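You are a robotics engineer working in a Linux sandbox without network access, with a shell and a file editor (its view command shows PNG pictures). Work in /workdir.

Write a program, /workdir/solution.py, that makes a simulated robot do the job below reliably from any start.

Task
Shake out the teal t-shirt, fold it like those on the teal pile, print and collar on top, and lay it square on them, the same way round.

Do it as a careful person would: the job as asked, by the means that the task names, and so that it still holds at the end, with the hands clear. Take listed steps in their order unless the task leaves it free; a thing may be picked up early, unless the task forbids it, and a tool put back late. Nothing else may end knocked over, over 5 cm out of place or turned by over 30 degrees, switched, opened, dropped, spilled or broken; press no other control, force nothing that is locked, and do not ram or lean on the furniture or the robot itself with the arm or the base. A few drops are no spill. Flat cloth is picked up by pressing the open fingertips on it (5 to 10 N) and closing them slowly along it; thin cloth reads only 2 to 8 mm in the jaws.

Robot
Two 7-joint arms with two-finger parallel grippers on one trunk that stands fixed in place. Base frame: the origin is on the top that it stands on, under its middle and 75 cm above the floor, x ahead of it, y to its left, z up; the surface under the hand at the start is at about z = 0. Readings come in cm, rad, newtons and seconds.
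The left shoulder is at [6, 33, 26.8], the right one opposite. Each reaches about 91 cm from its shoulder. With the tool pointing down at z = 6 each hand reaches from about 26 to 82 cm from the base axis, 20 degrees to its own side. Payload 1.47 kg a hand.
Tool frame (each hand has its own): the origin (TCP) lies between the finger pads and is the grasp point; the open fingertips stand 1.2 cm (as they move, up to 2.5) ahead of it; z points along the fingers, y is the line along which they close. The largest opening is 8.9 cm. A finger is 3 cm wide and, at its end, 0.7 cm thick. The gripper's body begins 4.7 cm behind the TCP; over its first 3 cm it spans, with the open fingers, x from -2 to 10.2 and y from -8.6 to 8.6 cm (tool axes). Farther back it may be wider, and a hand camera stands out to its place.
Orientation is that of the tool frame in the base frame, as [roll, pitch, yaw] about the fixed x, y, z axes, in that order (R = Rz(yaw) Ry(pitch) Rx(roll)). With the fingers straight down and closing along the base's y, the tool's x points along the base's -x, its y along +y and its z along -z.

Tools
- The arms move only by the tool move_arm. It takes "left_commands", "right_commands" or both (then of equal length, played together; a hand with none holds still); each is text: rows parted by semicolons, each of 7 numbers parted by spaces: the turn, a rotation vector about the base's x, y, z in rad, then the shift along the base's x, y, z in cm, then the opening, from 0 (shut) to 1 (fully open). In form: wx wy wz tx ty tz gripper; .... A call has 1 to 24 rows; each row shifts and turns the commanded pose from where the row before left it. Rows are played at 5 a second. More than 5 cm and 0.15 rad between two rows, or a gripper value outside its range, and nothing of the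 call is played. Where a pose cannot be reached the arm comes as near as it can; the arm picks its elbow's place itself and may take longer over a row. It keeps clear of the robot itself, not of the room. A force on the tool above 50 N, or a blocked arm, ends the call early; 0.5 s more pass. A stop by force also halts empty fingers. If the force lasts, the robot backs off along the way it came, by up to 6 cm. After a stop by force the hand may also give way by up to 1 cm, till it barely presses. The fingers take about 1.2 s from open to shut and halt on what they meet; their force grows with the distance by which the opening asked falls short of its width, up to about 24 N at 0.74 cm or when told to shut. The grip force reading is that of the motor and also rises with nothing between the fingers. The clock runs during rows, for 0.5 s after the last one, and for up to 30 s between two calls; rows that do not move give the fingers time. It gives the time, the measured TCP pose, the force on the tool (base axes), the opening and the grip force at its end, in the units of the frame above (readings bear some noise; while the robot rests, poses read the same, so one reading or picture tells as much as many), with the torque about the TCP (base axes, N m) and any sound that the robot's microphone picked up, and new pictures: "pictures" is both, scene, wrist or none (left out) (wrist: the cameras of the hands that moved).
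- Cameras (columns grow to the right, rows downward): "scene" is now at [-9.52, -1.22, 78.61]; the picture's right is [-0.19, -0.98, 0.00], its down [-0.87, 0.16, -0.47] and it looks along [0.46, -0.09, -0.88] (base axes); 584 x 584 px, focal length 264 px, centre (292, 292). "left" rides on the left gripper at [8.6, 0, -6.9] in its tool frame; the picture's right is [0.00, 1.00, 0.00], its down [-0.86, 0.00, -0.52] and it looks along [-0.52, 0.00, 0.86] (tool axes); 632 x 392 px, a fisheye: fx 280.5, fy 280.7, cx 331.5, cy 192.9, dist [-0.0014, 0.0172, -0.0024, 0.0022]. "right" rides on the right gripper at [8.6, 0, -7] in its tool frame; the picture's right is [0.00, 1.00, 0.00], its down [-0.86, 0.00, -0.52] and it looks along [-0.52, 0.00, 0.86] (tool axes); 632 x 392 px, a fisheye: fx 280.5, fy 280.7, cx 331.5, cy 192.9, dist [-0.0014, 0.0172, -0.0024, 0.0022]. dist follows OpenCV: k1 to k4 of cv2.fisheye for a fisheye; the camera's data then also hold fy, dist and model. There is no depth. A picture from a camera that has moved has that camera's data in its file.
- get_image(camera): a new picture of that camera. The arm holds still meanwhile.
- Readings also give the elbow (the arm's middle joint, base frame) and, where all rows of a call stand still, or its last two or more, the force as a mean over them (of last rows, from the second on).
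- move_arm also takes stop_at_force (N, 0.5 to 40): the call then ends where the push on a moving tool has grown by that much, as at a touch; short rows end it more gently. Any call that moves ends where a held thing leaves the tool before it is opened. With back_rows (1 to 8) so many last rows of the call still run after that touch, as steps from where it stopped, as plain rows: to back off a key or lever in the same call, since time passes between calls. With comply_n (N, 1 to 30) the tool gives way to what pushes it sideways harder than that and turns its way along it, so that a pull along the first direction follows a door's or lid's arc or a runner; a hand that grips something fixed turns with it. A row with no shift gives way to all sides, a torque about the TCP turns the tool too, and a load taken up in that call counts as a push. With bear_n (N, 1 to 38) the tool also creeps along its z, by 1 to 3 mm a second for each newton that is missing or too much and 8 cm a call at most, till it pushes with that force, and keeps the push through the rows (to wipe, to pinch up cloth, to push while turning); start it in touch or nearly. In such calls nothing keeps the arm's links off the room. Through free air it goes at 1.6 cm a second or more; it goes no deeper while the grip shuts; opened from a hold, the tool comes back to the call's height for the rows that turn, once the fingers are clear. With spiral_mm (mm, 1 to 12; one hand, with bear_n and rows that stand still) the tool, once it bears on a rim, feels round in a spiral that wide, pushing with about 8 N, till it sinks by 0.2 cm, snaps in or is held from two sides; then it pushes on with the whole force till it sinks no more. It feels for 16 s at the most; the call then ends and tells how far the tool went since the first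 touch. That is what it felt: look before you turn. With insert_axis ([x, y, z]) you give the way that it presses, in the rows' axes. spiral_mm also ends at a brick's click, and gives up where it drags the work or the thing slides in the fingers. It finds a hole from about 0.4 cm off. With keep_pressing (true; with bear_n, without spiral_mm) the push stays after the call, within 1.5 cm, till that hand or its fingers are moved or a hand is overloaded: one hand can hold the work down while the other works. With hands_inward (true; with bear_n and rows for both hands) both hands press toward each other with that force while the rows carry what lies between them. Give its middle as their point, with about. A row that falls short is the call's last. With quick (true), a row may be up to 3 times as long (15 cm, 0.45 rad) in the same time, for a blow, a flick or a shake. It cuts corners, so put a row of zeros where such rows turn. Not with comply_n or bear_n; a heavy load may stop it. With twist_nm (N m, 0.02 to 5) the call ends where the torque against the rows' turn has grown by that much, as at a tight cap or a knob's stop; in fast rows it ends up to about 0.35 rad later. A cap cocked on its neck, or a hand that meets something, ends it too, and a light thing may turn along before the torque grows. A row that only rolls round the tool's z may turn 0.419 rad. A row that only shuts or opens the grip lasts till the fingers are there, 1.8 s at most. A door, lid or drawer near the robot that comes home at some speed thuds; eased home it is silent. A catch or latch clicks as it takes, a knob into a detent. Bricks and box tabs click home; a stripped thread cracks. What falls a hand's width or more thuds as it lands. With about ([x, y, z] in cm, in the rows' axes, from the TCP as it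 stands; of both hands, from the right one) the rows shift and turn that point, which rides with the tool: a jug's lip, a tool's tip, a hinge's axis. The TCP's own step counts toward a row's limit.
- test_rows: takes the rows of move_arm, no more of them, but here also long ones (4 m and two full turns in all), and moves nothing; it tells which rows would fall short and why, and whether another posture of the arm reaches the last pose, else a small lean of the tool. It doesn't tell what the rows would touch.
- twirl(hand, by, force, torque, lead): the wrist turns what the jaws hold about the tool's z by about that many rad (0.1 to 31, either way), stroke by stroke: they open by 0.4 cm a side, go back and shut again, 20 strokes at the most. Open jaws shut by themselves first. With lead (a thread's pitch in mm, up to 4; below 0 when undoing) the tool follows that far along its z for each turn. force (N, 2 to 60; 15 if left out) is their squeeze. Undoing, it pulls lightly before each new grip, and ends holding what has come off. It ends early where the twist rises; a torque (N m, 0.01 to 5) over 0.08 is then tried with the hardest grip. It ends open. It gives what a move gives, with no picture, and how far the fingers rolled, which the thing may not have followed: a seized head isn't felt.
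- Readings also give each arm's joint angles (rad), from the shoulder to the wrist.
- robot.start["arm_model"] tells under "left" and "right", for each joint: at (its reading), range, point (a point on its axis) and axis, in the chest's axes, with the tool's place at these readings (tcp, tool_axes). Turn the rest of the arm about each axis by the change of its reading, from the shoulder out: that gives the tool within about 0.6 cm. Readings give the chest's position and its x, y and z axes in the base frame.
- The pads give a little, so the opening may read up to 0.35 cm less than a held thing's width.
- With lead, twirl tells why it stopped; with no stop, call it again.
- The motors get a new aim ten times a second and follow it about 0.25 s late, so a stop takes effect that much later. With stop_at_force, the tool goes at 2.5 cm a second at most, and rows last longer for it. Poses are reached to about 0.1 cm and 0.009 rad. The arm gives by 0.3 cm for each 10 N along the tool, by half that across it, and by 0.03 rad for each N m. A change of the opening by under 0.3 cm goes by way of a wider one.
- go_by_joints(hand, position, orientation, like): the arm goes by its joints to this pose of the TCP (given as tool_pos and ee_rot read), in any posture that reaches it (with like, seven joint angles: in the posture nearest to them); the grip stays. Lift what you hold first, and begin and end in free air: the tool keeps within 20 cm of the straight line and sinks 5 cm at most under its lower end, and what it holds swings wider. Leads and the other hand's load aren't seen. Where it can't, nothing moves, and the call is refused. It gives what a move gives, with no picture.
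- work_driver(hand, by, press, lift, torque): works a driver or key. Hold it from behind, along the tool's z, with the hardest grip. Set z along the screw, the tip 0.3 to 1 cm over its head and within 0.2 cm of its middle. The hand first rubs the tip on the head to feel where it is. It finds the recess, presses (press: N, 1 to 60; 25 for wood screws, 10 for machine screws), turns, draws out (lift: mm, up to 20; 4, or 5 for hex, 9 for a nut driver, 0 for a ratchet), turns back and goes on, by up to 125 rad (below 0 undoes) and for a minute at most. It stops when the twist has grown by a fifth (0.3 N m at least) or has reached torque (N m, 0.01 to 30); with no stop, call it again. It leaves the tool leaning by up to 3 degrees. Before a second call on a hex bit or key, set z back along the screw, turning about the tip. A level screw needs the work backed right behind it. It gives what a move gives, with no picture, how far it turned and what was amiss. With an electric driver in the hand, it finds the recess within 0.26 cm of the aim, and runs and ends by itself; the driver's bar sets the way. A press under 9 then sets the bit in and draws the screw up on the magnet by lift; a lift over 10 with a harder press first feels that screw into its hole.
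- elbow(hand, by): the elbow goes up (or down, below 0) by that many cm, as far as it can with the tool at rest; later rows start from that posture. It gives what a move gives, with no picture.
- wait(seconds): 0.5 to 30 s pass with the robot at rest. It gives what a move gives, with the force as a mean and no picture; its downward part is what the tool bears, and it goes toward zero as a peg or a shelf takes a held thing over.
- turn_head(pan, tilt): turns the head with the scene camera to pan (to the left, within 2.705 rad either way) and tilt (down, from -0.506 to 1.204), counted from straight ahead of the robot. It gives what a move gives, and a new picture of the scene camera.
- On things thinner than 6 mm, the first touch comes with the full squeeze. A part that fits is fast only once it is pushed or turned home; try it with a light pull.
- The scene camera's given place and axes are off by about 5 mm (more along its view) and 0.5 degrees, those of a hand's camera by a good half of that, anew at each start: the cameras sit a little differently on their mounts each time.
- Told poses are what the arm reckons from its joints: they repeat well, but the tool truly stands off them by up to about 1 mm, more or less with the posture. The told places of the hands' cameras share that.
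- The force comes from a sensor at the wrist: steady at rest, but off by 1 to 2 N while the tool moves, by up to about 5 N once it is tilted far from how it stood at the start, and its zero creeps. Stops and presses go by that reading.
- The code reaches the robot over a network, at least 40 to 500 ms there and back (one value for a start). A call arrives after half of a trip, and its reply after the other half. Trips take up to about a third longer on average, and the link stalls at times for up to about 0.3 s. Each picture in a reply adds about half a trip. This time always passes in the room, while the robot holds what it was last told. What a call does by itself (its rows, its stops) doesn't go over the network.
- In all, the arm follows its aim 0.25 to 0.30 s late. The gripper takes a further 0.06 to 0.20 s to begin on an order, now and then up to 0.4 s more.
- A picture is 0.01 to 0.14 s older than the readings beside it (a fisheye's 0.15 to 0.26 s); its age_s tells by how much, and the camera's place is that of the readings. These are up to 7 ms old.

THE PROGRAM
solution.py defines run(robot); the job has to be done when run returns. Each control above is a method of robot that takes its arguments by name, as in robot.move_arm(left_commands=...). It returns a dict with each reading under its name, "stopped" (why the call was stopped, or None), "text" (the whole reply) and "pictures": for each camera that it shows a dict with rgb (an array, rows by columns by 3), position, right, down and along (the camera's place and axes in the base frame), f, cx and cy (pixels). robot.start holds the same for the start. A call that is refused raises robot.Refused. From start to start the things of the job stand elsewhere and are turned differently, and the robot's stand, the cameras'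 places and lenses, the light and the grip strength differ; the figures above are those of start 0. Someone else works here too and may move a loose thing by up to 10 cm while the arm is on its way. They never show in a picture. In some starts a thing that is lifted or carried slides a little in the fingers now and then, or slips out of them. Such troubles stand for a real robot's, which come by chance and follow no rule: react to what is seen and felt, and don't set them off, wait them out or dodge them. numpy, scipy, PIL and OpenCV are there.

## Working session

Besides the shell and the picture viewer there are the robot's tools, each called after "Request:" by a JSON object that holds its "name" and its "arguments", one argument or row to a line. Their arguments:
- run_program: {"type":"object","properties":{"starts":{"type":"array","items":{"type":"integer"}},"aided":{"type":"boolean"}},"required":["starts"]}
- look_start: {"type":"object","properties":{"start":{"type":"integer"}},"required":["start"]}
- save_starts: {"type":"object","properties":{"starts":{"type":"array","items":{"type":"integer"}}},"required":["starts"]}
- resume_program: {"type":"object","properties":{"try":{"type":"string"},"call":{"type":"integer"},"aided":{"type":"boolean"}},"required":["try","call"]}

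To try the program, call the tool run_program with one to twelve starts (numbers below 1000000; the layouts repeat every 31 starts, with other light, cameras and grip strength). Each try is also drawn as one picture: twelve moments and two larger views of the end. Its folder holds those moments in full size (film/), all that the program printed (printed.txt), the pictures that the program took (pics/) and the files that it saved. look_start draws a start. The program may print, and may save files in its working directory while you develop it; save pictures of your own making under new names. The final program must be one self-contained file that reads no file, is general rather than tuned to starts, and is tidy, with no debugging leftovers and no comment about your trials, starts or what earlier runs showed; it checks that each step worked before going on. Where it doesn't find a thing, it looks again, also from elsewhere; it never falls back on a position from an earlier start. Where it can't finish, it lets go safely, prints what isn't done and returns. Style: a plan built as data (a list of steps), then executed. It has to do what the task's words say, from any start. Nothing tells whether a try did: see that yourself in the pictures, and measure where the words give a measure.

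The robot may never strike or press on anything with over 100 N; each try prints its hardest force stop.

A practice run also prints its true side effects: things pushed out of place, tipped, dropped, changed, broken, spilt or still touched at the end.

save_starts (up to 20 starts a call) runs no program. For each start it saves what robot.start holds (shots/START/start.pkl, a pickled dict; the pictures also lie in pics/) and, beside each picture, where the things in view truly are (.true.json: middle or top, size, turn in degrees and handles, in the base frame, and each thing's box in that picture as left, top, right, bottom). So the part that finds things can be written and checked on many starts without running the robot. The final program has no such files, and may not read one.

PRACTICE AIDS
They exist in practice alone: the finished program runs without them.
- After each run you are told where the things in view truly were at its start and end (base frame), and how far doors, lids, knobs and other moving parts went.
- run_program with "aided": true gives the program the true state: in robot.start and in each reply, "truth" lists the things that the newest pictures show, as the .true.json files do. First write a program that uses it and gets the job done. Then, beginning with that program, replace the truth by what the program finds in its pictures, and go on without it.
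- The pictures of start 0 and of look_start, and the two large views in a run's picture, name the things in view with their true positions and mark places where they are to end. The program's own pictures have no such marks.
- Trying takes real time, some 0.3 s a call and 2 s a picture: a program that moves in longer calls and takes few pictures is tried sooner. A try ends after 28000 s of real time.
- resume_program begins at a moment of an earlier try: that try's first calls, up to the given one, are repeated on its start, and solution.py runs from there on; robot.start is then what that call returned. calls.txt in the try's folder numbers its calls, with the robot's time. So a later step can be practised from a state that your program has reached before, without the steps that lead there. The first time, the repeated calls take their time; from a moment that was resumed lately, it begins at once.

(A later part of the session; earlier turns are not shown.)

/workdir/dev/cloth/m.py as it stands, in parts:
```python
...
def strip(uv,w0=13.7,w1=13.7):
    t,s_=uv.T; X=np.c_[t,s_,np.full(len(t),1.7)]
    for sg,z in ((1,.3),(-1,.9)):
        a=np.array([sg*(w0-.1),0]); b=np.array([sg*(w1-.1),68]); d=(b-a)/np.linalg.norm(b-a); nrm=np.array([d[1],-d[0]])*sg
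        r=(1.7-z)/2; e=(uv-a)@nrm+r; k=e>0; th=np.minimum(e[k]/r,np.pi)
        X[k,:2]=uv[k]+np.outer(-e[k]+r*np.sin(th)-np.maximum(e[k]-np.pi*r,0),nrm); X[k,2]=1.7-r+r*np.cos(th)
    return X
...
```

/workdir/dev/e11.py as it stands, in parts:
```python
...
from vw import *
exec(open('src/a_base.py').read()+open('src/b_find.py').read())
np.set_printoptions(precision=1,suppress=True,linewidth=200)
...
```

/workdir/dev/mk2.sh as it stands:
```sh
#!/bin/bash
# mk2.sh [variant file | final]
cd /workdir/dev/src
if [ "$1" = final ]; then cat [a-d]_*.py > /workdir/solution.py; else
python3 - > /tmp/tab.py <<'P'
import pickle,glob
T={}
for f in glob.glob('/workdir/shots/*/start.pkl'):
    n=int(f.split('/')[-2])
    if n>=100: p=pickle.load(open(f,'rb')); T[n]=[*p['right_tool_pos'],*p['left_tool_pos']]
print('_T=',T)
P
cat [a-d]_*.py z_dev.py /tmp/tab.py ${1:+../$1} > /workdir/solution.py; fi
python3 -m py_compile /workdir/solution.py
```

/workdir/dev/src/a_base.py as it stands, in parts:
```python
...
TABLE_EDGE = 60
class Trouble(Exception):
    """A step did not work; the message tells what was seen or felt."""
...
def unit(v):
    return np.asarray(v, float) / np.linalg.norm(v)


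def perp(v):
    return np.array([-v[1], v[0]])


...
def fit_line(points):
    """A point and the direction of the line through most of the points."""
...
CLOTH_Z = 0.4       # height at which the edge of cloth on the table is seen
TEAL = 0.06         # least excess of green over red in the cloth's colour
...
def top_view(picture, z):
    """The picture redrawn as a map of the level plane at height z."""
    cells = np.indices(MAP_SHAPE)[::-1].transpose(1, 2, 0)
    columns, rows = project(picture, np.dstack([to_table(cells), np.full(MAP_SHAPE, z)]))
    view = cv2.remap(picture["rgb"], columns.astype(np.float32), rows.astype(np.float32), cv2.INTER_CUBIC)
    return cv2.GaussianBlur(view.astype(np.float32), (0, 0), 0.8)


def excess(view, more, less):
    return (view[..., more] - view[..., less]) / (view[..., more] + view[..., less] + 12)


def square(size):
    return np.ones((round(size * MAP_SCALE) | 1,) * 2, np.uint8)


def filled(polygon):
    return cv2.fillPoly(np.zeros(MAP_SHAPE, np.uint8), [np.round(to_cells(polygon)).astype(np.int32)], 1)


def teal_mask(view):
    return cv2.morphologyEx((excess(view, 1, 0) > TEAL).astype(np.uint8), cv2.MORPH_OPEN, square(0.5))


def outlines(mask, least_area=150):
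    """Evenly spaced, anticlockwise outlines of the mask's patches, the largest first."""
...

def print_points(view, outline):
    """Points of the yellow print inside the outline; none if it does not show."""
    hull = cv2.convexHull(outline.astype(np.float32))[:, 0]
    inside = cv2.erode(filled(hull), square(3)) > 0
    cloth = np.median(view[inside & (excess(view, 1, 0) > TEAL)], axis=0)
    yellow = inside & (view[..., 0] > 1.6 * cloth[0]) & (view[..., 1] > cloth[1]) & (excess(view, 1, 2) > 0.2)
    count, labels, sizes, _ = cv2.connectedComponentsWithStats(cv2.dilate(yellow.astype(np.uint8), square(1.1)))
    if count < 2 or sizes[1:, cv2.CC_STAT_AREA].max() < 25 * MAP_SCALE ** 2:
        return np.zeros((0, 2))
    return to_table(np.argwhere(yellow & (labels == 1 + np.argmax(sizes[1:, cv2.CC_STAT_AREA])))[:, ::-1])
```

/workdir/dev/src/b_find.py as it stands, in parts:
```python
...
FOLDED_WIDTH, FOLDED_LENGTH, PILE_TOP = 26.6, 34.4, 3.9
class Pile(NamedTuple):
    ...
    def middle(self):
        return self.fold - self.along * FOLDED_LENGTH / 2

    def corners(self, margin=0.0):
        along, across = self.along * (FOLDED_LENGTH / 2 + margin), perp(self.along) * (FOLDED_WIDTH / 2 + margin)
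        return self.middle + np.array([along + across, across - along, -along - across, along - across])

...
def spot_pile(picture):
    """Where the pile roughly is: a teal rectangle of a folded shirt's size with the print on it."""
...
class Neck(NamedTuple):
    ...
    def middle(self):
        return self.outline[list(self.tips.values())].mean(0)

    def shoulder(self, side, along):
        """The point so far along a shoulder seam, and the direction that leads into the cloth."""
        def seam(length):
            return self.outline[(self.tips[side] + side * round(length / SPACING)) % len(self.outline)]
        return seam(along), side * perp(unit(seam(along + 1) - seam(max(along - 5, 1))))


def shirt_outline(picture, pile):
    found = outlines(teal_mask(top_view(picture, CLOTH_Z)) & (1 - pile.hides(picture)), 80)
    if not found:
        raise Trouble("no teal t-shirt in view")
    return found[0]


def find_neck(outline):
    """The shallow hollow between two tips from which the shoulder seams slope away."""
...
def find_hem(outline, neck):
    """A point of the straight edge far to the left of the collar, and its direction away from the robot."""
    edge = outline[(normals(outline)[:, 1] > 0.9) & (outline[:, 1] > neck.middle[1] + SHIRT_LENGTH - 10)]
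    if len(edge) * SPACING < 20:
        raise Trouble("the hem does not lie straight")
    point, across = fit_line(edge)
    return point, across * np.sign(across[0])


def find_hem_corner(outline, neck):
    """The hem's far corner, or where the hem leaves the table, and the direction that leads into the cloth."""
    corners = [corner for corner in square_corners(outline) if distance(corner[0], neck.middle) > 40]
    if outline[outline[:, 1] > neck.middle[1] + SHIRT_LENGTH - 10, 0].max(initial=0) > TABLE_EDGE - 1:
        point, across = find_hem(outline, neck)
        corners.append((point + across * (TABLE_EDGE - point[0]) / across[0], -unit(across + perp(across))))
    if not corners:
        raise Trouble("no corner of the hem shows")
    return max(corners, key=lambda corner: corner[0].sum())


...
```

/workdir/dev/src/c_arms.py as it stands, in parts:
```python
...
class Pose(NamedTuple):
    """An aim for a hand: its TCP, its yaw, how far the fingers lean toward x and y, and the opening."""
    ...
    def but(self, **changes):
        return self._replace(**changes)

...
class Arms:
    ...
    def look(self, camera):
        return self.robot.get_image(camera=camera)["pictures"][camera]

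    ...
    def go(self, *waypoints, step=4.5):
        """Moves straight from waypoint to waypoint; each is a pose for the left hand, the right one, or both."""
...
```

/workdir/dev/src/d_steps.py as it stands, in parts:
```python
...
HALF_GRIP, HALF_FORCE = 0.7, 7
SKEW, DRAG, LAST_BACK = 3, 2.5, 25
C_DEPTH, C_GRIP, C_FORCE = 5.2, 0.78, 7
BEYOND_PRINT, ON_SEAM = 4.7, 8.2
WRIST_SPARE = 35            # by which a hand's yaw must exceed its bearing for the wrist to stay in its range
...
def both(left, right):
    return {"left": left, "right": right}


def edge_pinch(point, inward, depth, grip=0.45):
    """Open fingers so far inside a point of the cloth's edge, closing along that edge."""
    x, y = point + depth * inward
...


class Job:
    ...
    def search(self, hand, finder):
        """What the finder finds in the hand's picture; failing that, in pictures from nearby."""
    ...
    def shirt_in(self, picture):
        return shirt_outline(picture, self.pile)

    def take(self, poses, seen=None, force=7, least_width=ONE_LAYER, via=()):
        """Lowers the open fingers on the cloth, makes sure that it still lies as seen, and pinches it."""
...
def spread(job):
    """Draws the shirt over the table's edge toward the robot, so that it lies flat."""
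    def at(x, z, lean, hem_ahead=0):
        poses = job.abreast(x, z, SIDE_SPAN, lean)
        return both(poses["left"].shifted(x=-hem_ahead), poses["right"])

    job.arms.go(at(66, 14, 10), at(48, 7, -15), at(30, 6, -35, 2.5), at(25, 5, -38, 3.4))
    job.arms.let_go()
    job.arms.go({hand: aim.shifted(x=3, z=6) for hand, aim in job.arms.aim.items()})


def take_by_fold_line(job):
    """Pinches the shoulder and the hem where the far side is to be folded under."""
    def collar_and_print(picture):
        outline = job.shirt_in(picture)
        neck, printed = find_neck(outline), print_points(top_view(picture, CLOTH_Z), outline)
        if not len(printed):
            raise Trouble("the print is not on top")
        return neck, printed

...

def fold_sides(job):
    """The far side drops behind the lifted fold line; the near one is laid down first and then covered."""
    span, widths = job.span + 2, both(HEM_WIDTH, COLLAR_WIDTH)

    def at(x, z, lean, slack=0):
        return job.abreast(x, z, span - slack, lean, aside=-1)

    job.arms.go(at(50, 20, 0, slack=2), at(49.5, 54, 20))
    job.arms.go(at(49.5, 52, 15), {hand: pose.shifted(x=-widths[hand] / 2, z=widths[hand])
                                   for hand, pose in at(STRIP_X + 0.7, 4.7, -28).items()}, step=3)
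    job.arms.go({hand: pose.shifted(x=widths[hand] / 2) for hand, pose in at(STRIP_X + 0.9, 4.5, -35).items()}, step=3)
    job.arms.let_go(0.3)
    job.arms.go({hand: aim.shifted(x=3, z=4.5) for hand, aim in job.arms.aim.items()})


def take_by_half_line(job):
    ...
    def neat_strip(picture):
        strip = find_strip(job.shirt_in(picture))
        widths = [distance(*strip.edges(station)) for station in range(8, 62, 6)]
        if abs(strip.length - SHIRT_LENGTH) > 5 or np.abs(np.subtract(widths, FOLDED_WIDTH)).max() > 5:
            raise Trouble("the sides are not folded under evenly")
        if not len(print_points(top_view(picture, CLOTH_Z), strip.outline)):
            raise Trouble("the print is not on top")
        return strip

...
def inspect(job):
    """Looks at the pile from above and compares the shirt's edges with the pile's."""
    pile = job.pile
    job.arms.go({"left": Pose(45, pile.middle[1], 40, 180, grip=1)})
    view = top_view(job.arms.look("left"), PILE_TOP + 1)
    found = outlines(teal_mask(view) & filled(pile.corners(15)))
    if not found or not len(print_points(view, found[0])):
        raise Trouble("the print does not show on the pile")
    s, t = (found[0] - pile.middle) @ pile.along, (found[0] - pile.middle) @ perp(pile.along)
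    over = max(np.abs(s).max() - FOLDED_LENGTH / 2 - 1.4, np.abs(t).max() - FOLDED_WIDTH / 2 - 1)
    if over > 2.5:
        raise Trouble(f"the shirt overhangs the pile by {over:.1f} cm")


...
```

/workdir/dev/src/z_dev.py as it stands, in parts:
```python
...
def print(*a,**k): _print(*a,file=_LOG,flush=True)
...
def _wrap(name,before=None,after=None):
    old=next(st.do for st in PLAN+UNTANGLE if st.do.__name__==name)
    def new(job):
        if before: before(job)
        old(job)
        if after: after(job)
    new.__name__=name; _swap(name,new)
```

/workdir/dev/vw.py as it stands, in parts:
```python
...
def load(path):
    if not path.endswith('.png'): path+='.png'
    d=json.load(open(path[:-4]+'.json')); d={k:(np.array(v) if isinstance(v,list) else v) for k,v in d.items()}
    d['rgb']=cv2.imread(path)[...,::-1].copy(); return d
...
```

View /workdir/view/v.jpg

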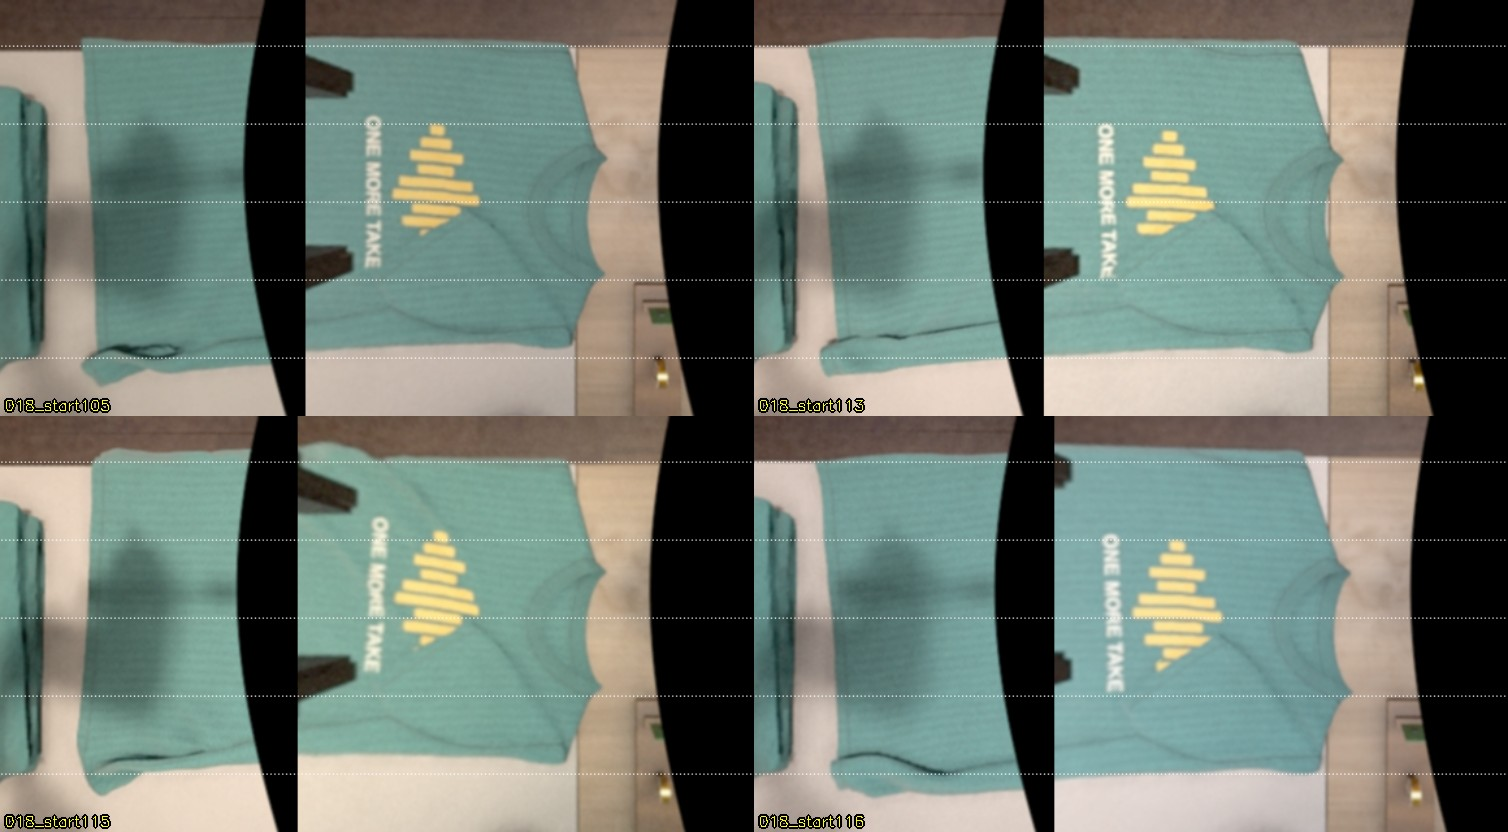

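```bash
cd /workdir/dev; python3 - <<'P'
f='src/d_steps.py'; s=open(f).read()
s=s.replace("BEYOND_PRINT, ON_SEAM = 4.7, 8.2","FLAP, ON_SEAM = 10.2, 7.6")
s=s.replace("at(30, 6, -35, 2.5), at(25, 5, -38, 3.4))","at(29, 6, -35, 3.2), at(23.5, 5, -40, 4.6))")
a=s.index("    def collar_and_print(picture):"); b=s.index("def fold_sides")
s=s[:a]+'''    def collar(picture):
        outline = job.shirt_in(picture)
        if not shows_print(picture, outline):
            raise Trouble("the print is not on top")
        return find_neck(outline)

    def hem(picture):
        outline = job.shirt_in(picture)
        return outline, *find_hem(outline, neck)

    job.arms.go(both(Pose(43, job.lane + 26, 30, grip=0.45), Pose(43, job.lane - 26, 37, grip=0.45)))
    neck = job.search("right", collar)
    outline, corner, across = job.search("left", hem)
    poses = both(edge_pinch(corner - across * FLAP, -perp(across), 3, 0.5), edge_pinch(*neck.shoulder(1, ON_SEAM), 3))
    job.take({hand: pose.but(yaw=90) for hand, pose in poses.items()}, both(outline, neck.outline))


'''+s[b:]
s=s.replace("if not len(print_points(top_view(picture, CLOTH_Z), strip.outline)):","if not shows_print(picture, strip.outline):")
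s=s.replace("""    view = top_view(job.arms.look("left"), PILE_TOP + 1)
    found = outlines(teal_mask(view) & filled(pile.corners(15)))
    if not found or not len(print_points(view, found[0])):""","""    picture = job.arms.look("left")
    found = outlines(teal_mask(top_view(picture, PILE_TOP + 1.5)) & filled(pile.corners(15)))
    if not found or not shows_print(picture, found[0], PILE_TOP + 1.5):""")
s=s.replace("HALF_GRIP, HALF_FORCE = 0.7, 7","HALF_GRIP, HALF_FORCE = 0.76, 8")
open(f,'w').write(s)

f='src/a_base.py'; s=open(f).read()
a=s.index("def print_points")
s=s[:a]+'''def shows_print(picture, outline, z=CLOTH_Z):
    """Whether a large patch of the yellow print lies inside the outline."""
    view, hull = top_view(picture, z), cv2.convexHull(outline.astype(np.float32))[:, 0]
    inside = cv2.erode(filled(hull), square(3)) > 0
    cloth = np.median(view[inside & (excess(view, 1, 0) > TEAL)], axis=0)
    yellow = inside & (view[..., 0] > 1.6 * cloth[0]) & (view[..., 1] > cloth[1]) & (excess(view, 1, 2) > 0.2)
    return bool(outlines(cv2.dilate(yellow.astype(np.uint8), square(1.1)), 25))


'''
open(f,'w').write(s)

f='src/b_find.py'; s=open(f).read()
s=s.replace('''    """A point of the straight edge far to the left of the collar, and its direction away from the robot."""''','''    """The far end of the straight edge well to the left of the collar, and its direction away from the robot."""''')
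s=s.replace('''    point, across = fit_line(edge)
    return point, across * np.sign(across[0])
''','''    point, across = fit_line(edge)
    across = across * np.sign(across[0])
    beside_hem = outline[np.abs((outline - point) @ perp(across)) < 6]
    return point + across * np.percentile((beside_hem - point) @ across, 95), across
''')
s=s.replace('''        point, across = find_hem(outline, neck)
        corners.append((point + across * (TABLE_EDGE - point[0]) / across[0], -unit(across + perp(across))))''','''        end, across = find_hem(outline, neck)
        corners.append((end, -unit(across + perp(across))))''')
open(f,'w').write(s)
P
python3 - <<'P'
import re,glob,json,numpy as np
from vw import *
exec(open('src/a_base.py').read()+open('src/b_find.py').read())
for d in sorted(glob.glob('/workdir/runs/018_start*')):
    L=open(d+'/log.txt').read().split('\n')
    pre=[i for i,l in enumerate(L) if 'take_by_fold_line :' in l]; t0=json.loads(L[pre[0]+1][9:])
    pile=spot_pile(load(sorted(glob.glob(d+'/pics/*_scene.png'))[0]))
    pr,pl=(load(sorted(glob.glob(d+f'/pics/*_{c}.png'))[3]) for c in('right','left'))
    o=shirt_outline(pr,pile); neck=find_neck(o)
    p1=load(sorted(glob.glob(d+f'/pics/*_right.png'))[1])
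    print(d[-3:],np.round(find_hem(shirt_outline(pl,pile),neck)[0],1),t0['own_corners'][0],shows_print(pr,o),shows_print(p1,shirt_outline(p1,pile)))
P
cat > v4.py <<'P'
def _variant(S,proxy):
    V=[{},dict(HALF_INSET=5.5),dict(FLAP=11.,ON_SEAM=7.3)][(S-105)%3]
    globals().update(V); print('variant',' '.join(f'{k[-5:]}={v}' for k,v in V.items()))
    def hook(tag,name,kw):
        if tag in ('draw_out','take_off_pile','back_off'): raise _Enough
    proxy.hook=hook
    def side(job):
        a=job.arms; y=job.pile.middle[1]
        a.go({'right':Pose(38,y-27,15,90,0,25,1)}); a.look('right')
    _wrap('inspect',before=side)
P
./mk2.sh v4.py; cd /tmp; python3 /workdir/dev/fake3.py 107 0 | tail -3; grep -v '^#' log.txt | tail -4; grep pinch log.txt | cut -c1-150
```

```text
105 [60.8 22. ] [60.9, 22.6, -1.3] True False
106 [60.8 23.3] [60.4, 23.3, -1.2] True False
107 [60.2 23.5] [59.7, 24.6, 0.2] True False
108 [60.1 24.1] [59.8, 24.9, 0.2] True False
109 [61.2 23.2] [60.8, 23.8, -0.4] True False
110 [60.4 23.3] [60.4, 23.6, 0.1] True False
111 [60.3 18.7] [59.9, 19.4, 0.2] True False
112 [61.2 23.9] [60.2, 24.1, 0.1] True False
113 [60.2 25.1] [59.9, 25.3, 0.2] True False
114 [61.1 18.1] [60.7, 18.3, -1.3] True False
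115 [61.3 20.5] [61.1, 20.9, -1.9] True False
116 [60.2 24.2] [59.4, 24.0, 0.2] True False
   !! right short 0.0 q7 2.75 q4 1.40
   !! right short 0.0 q7 2.74 q4 1.54
neck [ 37.  -44.6]
pile [53.83, 41.93] 0.69
strip collar [ 40.7 -46.2] dir 89.4 L 68.4 8:-12.9/13.1 20:-12.8/13.5 35:-13.1/13.9 50:-13.3/13.7 63:-13.3/13.8
The shirt lies folded on the pile.
#9 [9.6/0] take_by_side pinch: l[31.6 12.7  3.4] w0.70 F[0. 0. 0.] e[ 9 30 56] q7 -0.9 r[ 43.8 -26.7   3.4] w0.70 F[0. 0. 0.] e[ 14 -32  55] q7 1.7 
#21 [29.6/1] take_by_fold_line pinch: l[51.4 18.3  3.4] w0.70 F[0. 0. 0.] e[20 28 53] q7 -1.3 r[ 50.4 -39.5   3.4] w0.70 F[0. 0. 0.] e[ 19 -35  54] q7
#33 [51.6/1] take_by_half_line pinch: l[ 31.8 -10.5   3.8] w0.70 F[0. 0. 0.] e[14 19 52] q7 1.4 r[49.8 -9.8  3.8] w0.70 F[0. 0. 0.] e[ 22 -25  51] q7 
```

```bash
cd /workdir; ls runs | tail -5; wc -l dev/src/*.py solution.py
```

```text
018_start112
018_start113
018_start114
018_start115
018_start116
  154 dev/src/a_base.py
  197 dev/src/b_find.py
  157 dev/src/c_arms.py
  388 dev/src/d_steps.py
   59 dev/src/z_dev.py
  966 solution.py
 1921 total
```

```bash
cd /workdir; cat dev/src/d_steps.py
```

```text
# ---------------------------------------------------------------- the steps

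BESIDE_PILE = 50.8          # from the pile's middle to that of the spread shirt
SIDE_SPAN = 55.8            # between the hands when they hold a shoulder and a hem corner
FARTHEST_PINCH = 57.3       # x up to which both fingertips are on the table
STRIP_X = 40.5              # where the strip's centre line is laid
HEM_WIDTH, COLLAR_WIDTH = 26.2, 25.4    # of the strip; its collar end widens while it hangs
HALF_LINE, HALF_INSET = 36.0, 5.0       # where the strip is pinched: below the collar, and inside its edges
HALF_GRIP, HALF_FORCE = 0.76, 8
SKEW, DRAG, LAST_BACK = 3, 2.5, 25
C_DEPTH, C_GRIP, C_FORCE = 5.2, 0.78, 7
FLAP, ON_SEAM = 10.2, 7.6
WRIST_SPARE = 35            # by which a hand's yaw must exceed its bearing for the wrist to stay in its range
APART = 10                  # lean that keeps the wrists apart when the hands are close


def both(left, right):
    return {"left": left, "right": right}


def edge_pinch(point, inward, depth, grip=0.45):
    """Open fingers so far inside a point of the cloth's edge, closing along that edge."""
    x, y = point + depth * inward
    return Pose(min(x, FARTHEST_PINCH), y, 3.4, nearest_angle(heading(inward), 90), grip=grip)


class Job:
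    def __init__(self, robot):
        self.robot, self.arms = robot, Arms(robot)
        self.pile = self.outline = self.span = self.pinches = None

    @property
    def lane(self):
        """The y about which the shirt is spread and folded."""
        return self.pile.middle[1] - BESIDE_PILE

    def search(self, hand, finder):
        """What the finder finds in the hand's picture; failing that, in pictures from nearby."""
        home = self.arms.aim[hand]
        for shift in ((0, 0, 0), (3, 0, 8), (4, -8, 4), (4, 8, 4)):
            if any(shift):
                self.arms.go({hand: home.shifted(*shift)})
            try:
                return finder(self.arms.look(hand))
            except Trouble as trouble:
                missed = trouble
        self.arms.go({hand: home})
        raise missed

    def shirt_in(self, picture):
        return shirt_outline(picture, self.pile)

    def take(self, poses, seen=None, force=7, least_width=ONE_LAYER, via=()):
        """Lowers the open fingers on the cloth, makes sure that it still lies as seen, and pinches it."""
        poses = {hand: pose.but(yaw=max(pose.yaw, bearing(hand, pose) + WRIST_SPARE)) for hand, pose in poses.items()}
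        self.arms.go(*via, {hand: pose.shifted(z=7) for hand, pose in poses.items()}, poses)
        for hand, outline in (seen or {}).items():
            if not still_there(self.arms.look(hand), outline, poses[hand].place[:2]):
                raise Trouble("the shirt no longer lies where it was seen")
        self.span = distance(*(aim[:2] for aim in self.arms.aim.values()))
        self.arms.pinch(poses, force, least_width)

    def abreast(self, x, z, span, lean=0.0, aside=0.0):
        """Both hands at one x and z, to the sides of the lane."""
        return {hand: Pose(x, self.lane + aside + SIDE[hand] * span / 2, z, lean_x=lean) for hand in HANDS}

    def parked(self, hand):
        return Pose(46, self.lane + SIDE[hand] * 52, 34, 100, grip=1)


def survey(job):
    for turn in (None, (0.0, 1.05), (0.4, 0.95), (-0.4, 0.95)):
        if turn:
            job.robot.turn_head(pan=turn[0], tilt=turn[1])
        try:
            picture = job.arms.look("scene")
            job.pile = spot_pile(picture)
            job.outline = job.shirt_in(picture)
            return
        except Trouble as trouble:
            missed = trouble
    raise missed


def take_by_side(job):
    """The right hand pinches the far shoulder, the left one the far corner of the hem."""
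    def hem_corner(picture):
        outline = job.shirt_in(picture)
        return outline, find_hem_corner(outline, neck)

    left_end, right_end = (find_end(job.outline, SIDE[hand])[0] for hand in HANDS)
    job.arms.swing(both(Pose(np.clip(left_end[0], 32, 50), left_end[1] - 3, 20, lean_x=-15),
                        Pose(np.clip(right_end[0] + 4, 39, 50), min(right_end[1] + 3, left_end[1] - 35), 24)))
    neck = job.search("right", lambda picture: find_neck(job.shirt_in(picture)))
    outline, corner = job.search("left", hem_corner)
    job.take(both(edge_pinch(*corner, C_DEPTH, C_GRIP), edge_pinch(*neck.shoulder(1, 12), 2.2)), both(outline, neck.outline), C_FORCE)


def shake(job, span, aside=0.0):
    """Lifts the shirt taut, carries it beyond the table's edge and shakes it there."""
    high, low = job.abreast(68, 52, span, 45, aside), job.abreast(68, 40, span, 45, aside)
    job.arms.go(job.abreast(40, 30, np.clip(job.span, 46, span), 0, aside), job.abreast(46, 53, span - 5, 20, aside), high)
    beats = [low, low, high, high] * 2 + [low]
    job.arms.play({hand: [beat[hand] for beat in beats] for hand in HANDS}, quick=True)


def shake_out(job):
    shake(job, SIDE_SPAN)


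def spread(job):
    """Draws the shirt over the table's edge toward the robot, so that it lies flat."""
    def at(x, z, lean, hem_ahead=0):
        poses = job.abreast(x, z, SIDE_SPAN, lean)
        return both(poses["left"].shifted(x=-hem_ahead), poses["right"])

    job.arms.go(at(66, 14, 10), at(48, 7, -15), at(29, 6, -35, 3.2), at(23.5, 5, -40, 4.6))
    job.arms.let_go()
    job.arms.go({hand: aim.shifted(x=3, z=6) for hand, aim in job.arms.aim.items()})


def take_by_fold_line(job):
    """Pinches the shoulder and the hem where the far side is to be folded under."""
    def collar(picture):
        outline = job.shirt_in(picture)
        if not shows_print(picture, outline):
            raise Trouble("the print is not on top")
        return find_neck(outline)

    def hem(picture):
        outline = job.shirt_in(picture)
        return outline, *find_hem(outline, neck)

    job.arms.go(both(Pose(43, job.lane + 26, 30, grip=0.45), Pose(43, job.lane - 26, 37, grip=0.45)))
    neck = job.search("right", collar)
    outline, corner, across = job.search("left", hem)
    poses = both(edge_pinch(corner - across * FLAP, -perp(across), 3, 0.5), edge_pinch(*neck.shoulder(1, ON_SEAM), 3))
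    job.take({hand: pose.but(yaw=90) for hand, pose in poses.items()}, both(outline, neck.outline))


def fold_sides(job):
    """The far side drops behind the lifted fold line; the near one is laid down first and then covered."""
    span, widths = job.span + 2, both(HEM_WIDTH, COLLAR_WIDTH)

    def at(x, z, lean, slack=0):
        return job.abreast(x, z, span - slack, lean, aside=-1)

    job.arms.go(at(50, 20, 0, slack=2), at(49.5, 54, 20))
    job.arms.go(at(49.5, 52, 15), {hand: pose.shifted(x=-widths[hand] / 2, z=widths[hand])
                                   for hand, pose in at(STRIP_X + 0.7, 4.7, -28).items()}, step=3)
    job.arms.go({hand: pose.shifted(x=widths[hand] / 2) for hand, pose in at(STRIP_X + 0.9, 4.5, -35).items()}, step=3)
    job.arms.let_go(0.3)
    job.arms.go({hand: aim.shifted(x=3, z=4.5) for hand, aim in job.arms.aim.items()})


def take_by_half_line(job):
    """Pinches both layers of the strip at two points across its middle."""
    def neat_strip(picture):
        strip = find_strip(job.shirt_in(picture))
        widths = [distance(*strip.edges(station)) for station in range(8, 62, 6)]
        if abs(strip.length - SHIRT_LENGTH) > 5 or np.abs(np.subtract(widths, FOLDED_WIDTH)).max() > 5:
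            raise Trouble("the sides are not folded under evenly")
        if not shows_print(picture, strip.outline):
            raise Trouble("the print is not on top")
        return strip

    pile_y = job.pile.middle[1]
    job.arms.go(both(Pose(50, pile_y - 12, 25, 110, grip=1), Pose(52, job.lane - 21, 25, 130, grip=1)),
                both(Pose(45, pile_y, 38, 180, grip=1), Pose(49, job.lane - 1, 36, 185, grip=1)))
    job.pile = job.search("left", measure_pile)
    strip = job.search("right", neat_strip)
    far, near = strip.edges(HALF_LINE)
    job.pinches = ((far + near) / 2, nearest_angle(heading(far - near), 180) + SKEW, distance(far, near) - 2 * HALF_INSET)
    clear_of_pile = {"left": Pose(36, job.lane + 19, 25, 180, APART, grip=HALF_GRIP)}
    job.take(across_strip(*job.pinches, z=1.3, grip=HALF_GRIP), both(strip.outline, strip.outline),
             HALF_FORCE, TWO_LAYERS, via=[clear_of_pile])


def across_strip(middle, yaw, span, z, left_back=0.0, right_in=APART, grip=0.0):
    """Fingertips to both sides of the middle, leaning toward each other; the left ones also toward the collar."""
    out = way(yaw)
    left = Pose(*(middle + out * span / 2), z, yaw, *(perp(out) * left_back - out * APART), grip)
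    right = Pose(*(middle - out * span / 2), z, yaw + 5, *(out * right_in), grip)
    return both(left.by_fingertips(), right.by_fingertips())


def halve(job):
    """Lifts the strip until both halves hang side by side."""
    middle, yaw, span = job.pinches
    job.arms.go(across_strip(middle, yaw, span + 0.5, 14, 18),
                across_strip(np.array([middle[0] - 3, max(middle[1], -12)]), yaw, span + 0.5, 40, 30), step=3.5)
    job.arms.keep_elbows_up()


def lay_on_pile(job):
    """Turns the shirt in the air, sets its ends on the pile's collar edge and lays it down toward the fold."""
    middle, yaw, span = job.pinches
    pile, span = job.pile, span + 0.5
    pile_yaw = heading(pile.along) + 90
    stretch = float(np.clip(2.4 * (pile.fold[1] - span / 2 - 17), APART, 42))   # lean that the right arm's reach needs

    def over_pile(before_fold, height, left_back, spare):
        return across_strip(pile.fold - pile.along * before_fold, pile_yaw, span, PILE_TOP + height, left_back,
                            max(APART, stretch - spare))

    halfway = np.array([35, (middle[1] + pile.fold[1]) / 2 - 3])
    job.arms.go(across_strip(halfway, (yaw + pile_yaw) / 2, span, 42, 36),
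                over_pile(31, 38, 38, 7), over_pile(35, 36.5, 38, 7), step=3)
    job.arms.keep_elbows_up()
    job.arms.go(over_pile(35, 35.5 - DRAG, 38, 7), over_pile(19.5 + DRAG, 19.5, 30, 12),
                over_pile(3.4 + DRAG, 3, LAST_BACK, 0), over_pile(3.0, 2.6, LAST_BACK, 0), step=2.5)
    job.arms.let_go(0.3)
    left, right = job.arms.aim.values()
    job.arms.go(both(left.shifted(x=2, y=1, z=7), right.shifted(x=-1, y=-5, z=6)))


def pat_flat(job):
    """Presses the fold flat, and the place where the sleeves lie inside."""
    pile = job.pile
    job.arms.go({"right": Pose(44, pile.middle[1] - 35, 26, 95, grip=1)})
    for before_fold, height, lean in ((2.5, 1.4, 0), (23, 2.0, -20)):
        for aside in (8.5, -8.5):
            spot = pile.fold - pile.along * before_fold + perp(pile.along) * aside
            pose = Pose(*spot, PILE_TOP + height, 180, lean, grip=0.6).by_fingertips()
            job.arms.go(*({"left": pose.shifted(z=z)} for z in (7, 0, 0, 7)), step=3.5)


def inspect(job):
    """Looks at the pile from above and compares the shirt's edges with the pile's."""
    pile = job.pile
    job.arms.go({"left": Pose(45, pile.middle[1], 40, 180, grip=1)})
    picture = job.arms.look("left")
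    found = outlines(teal_mask(top_view(picture, PILE_TOP + 1.5)) & filled(pile.corners(15)))
    if not found or not shows_print(picture, found[0], PILE_TOP + 1.5):
        raise Trouble("the print does not show on the pile")
    s, t = (found[0] - pile.middle) @ pile.along, (found[0] - pile.middle) @ perp(pile.along)
    over = max(np.abs(s).max() - FOLDED_LENGTH / 2 - 1.4, np.abs(t).max() - FOLDED_WIDTH / 2 - 1)
    if over > 2.5:
        raise Trouble(f"the shirt overhangs the pile by {over:.1f} cm")


# ---------------------------------------------------------------- a shirt that has slipped or lies crumpled

def trail(job, hand):
    """Lifts the shirt by one hand and lays it down lengthwise, trailing from that hand's side."""
    arms, other = job.arms, "left" if hand == "right" else "right"
    arms.let_go(hands=[other])
    arms.least_width[hand] = ONE_LAYER
    free = arms.aim[other]
    arms.go({other: free.but(y=free.y + 10 * SIDE[other], z=min(free.z + 5, 44))}, {other: job.parked(other)})
    x, y, z = arms.place(hand)
    if hand == "right":
        path = [Pose(43, job.lane + 20, 80, 90, 50, 50), Pose(45, job.lane - 20, 42, 90, 10, 10), Pose(47, job.lane - 60, 5)]
    else:
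        path = [Pose(43, -4, 78, 90, 50, -45), Pose(44, job.lane + 36, 45, 90, 10), Pose(44, job.lane + 24, 7)]
    arms.go(*({hand: pose} for pose in [arms.aim[hand].but(x=np.clip(x, 30, 56), z=max(z, 45), lean_x=20), *path]))
    arms.let_go(hands=[hand])
    arms.go({hand: arms.aim[hand].shifted(z=12)})


def back_off(job):
    """Lays down what still hangs from a hand, lets go and raises the hands."""
    arms = job.arms
    carriers = [hand for hand in HANDS if arms.holds(hand) and arms.place(hand)[2] > 8]
    arms.least_width = {}
    if carriers:
        trail(job, carriers[-1])
    arms.let_go()
    arms.go({hand: aim.but(z=max(aim.z, 14)) for hand, aim in arms.aim.items()})


def take_off_pile(job):
    spot = job.pile.fold - job.pile.along * 25 - perp(job.pile.along) * 8
    job.arms.go({"left": job.parked("left").shifted(y=12)})
    job.take({"right": Pose(*spot, PILE_TOP + 5, grip=0.45)})
    trail(job, "right")


def end_pinch(job, hand, side):
    """Looks closely at the left or right end of the shirt and gives the pinch that takes it."""
    x, y = find_end(job.outline, side)[0]
    job.arms.go({hand: Pose(np.clip(x, 38, 54), y - 3 * side, 24, grip=0.45)})
    return edge_pinch(*find_end(job.search(hand, job.shirt_in), side), 3.8)


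def draw_out(job):
    """Trails the shirt by one end after the other until it lies at its full, diagonal length."""
    for _ in range(4):
        job.arms.go(both(job.parked("left"), Pose(48, job.lane - 16, 40, 180, grip=1)))
        job.outline = job.search("right", job.shirt_in)
        trailed = job.outline[:, 1].min() < job.lane - 54
        if trailed and np.ptp(job.outline[:, 1]) > SHIRT_LENGTH - 2:
            return
        job.take({"right": end_pinch(job, "right", 1 if trailed else -1)})
        trail(job, "right")
    raise Trouble("it does not unfold")


def take_by_ends(job):
    job.take({hand: end_pinch(job, hand, SIDE[hand]) for hand in reversed(HANDS)})


def lay_open(job):
    """Shakes the shirt by its diagonal and lays its hanging side on the table; the left hand keeps hold."""
    span = min(job.span, 72)
    aside = 37 - span / 2
    shake(job, span, aside)
    job.arms.go(job.abreast(50, 56, span, 20, aside), job.abreast(26, 53, span, -20, aside))
    job.arms.go(job.abreast(64, 14, span, 0, aside), step=3)
    job.arms.go({"right": job.arms.aim["right"].but(x=54, z=6)})
    job.arms.let_go(hands=["right"])


def take_by_shoulder(job):
    """The right hand pinches the shoulder on the side whose hem corner the left hand holds."""
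    job.arms.go({"right": job.arms.aim["right"].shifted(z=12)}, {"right": Pose(49, job.lane - 10, 38, 180, grip=1)})
    outline = job.search("right", job.shirt_in)
    corner = job.arms.place("left")[:2] + (job.arms.place("left")[2] - FINGERTIP, 0)    # were it laid flat
    try:
        neck = find_neck(outline)
        shoulder = min((neck.shoulder(side, 12) for side in (-1, 1)), key=lambda found: found[0][0])
        reversed_ends = neck.middle[1] > job.lane + 2
    except Trouble:
        inward = -normals(outline)
        misfit = np.abs(distance(outline + 2.2 * inward, corner) - SIDE_SPAN - 2.5)
        index = np.argmin(np.maximum(misfit, 0.3) * 20 + outline[:, 0])
        shoulder, reversed_ends = (outline[index], inward[index]), False
    job.take({"right": edge_pinch(*shoulder, 2.2)})
    if reversed_ends:
        trail(job, "right")
        raise Trouble("its collar lay to the left")


# ---------------------------------------------------------------- the plan

class Step(NamedTuple):
    what: str
    do: Callable
    again_from: tuple = ()      # the steps to go on from after its first, second, ... failure


PLAN = [
    Step("find the shirt and the pile", survey),
    Step("take the shirt by a shoulder and a hem corner", take_by_side, (survey, survey, draw_out) * 2),
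    Step("shake it out", shake_out, (draw_out,) * 3),
    Step("spread it", spread, (draw_out,) * 3),
    Step("take it by its far fold line", take_by_fold_line, (take_by_fold_line, survey) * 4),
    Step("fold its sides under", fold_sides, (draw_out,) * 3),
    Step("take it across its middle", take_by_half_line, (take_by_half_line, take_by_half_line, draw_out) * 2),
    Step("fold it in half", halve, (draw_out,) * 2),
    Step("lay it on the pile", lay_on_pile, (draw_out,) * 2),
    Step("pat it flat", pat_flat, (inspect,)),
    Step("see that it lies square", inspect, (take_off_pile,)),
]

UNTANGLE = [
    Step("take it off the pile", take_off_pile, (take_off_pile,)),
    Step("draw it out to its length", draw_out, (draw_out,) * 3),
    Step("take it by both ends", take_by_ends, (draw_out,) * 4),
    Step("lay it open", lay_open, (draw_out,) * 3),
    Step("take it by a shoulder again", take_by_shoulder, (draw_out,) * 4),
    *PLAN[2:],
]


def steps_from(first):
    return next(steps[k:] for steps in (PLAN, UNTANGLE) for k, step in enumerate(steps) if step.do is first)


def run(robot):
    job, to_do = Job(robot), list(PLAN)
    ways_on = {step.do: list(step.again_from) for step in PLAN + UNTANGLE}
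    while to_do:
        step = to_do[0]
        try:
            step.do(job)
            to_do.pop(0)
        except (Trouble, robot.Refused) as trouble:
            print(f"Could not {step.what}: {trouble}.")
            for _ in range(2):
                with suppress(Trouble, robot.Refused):
                    back_off(job)
                    break
            if not ways_on[step.do]:
                print("Not done: " + "; ".join(step.what for step in to_do) + ".")
                return
            to_do = steps_from(ways_on[step.do].pop(0))
    print("The shirt lies folded on the pile.")
```

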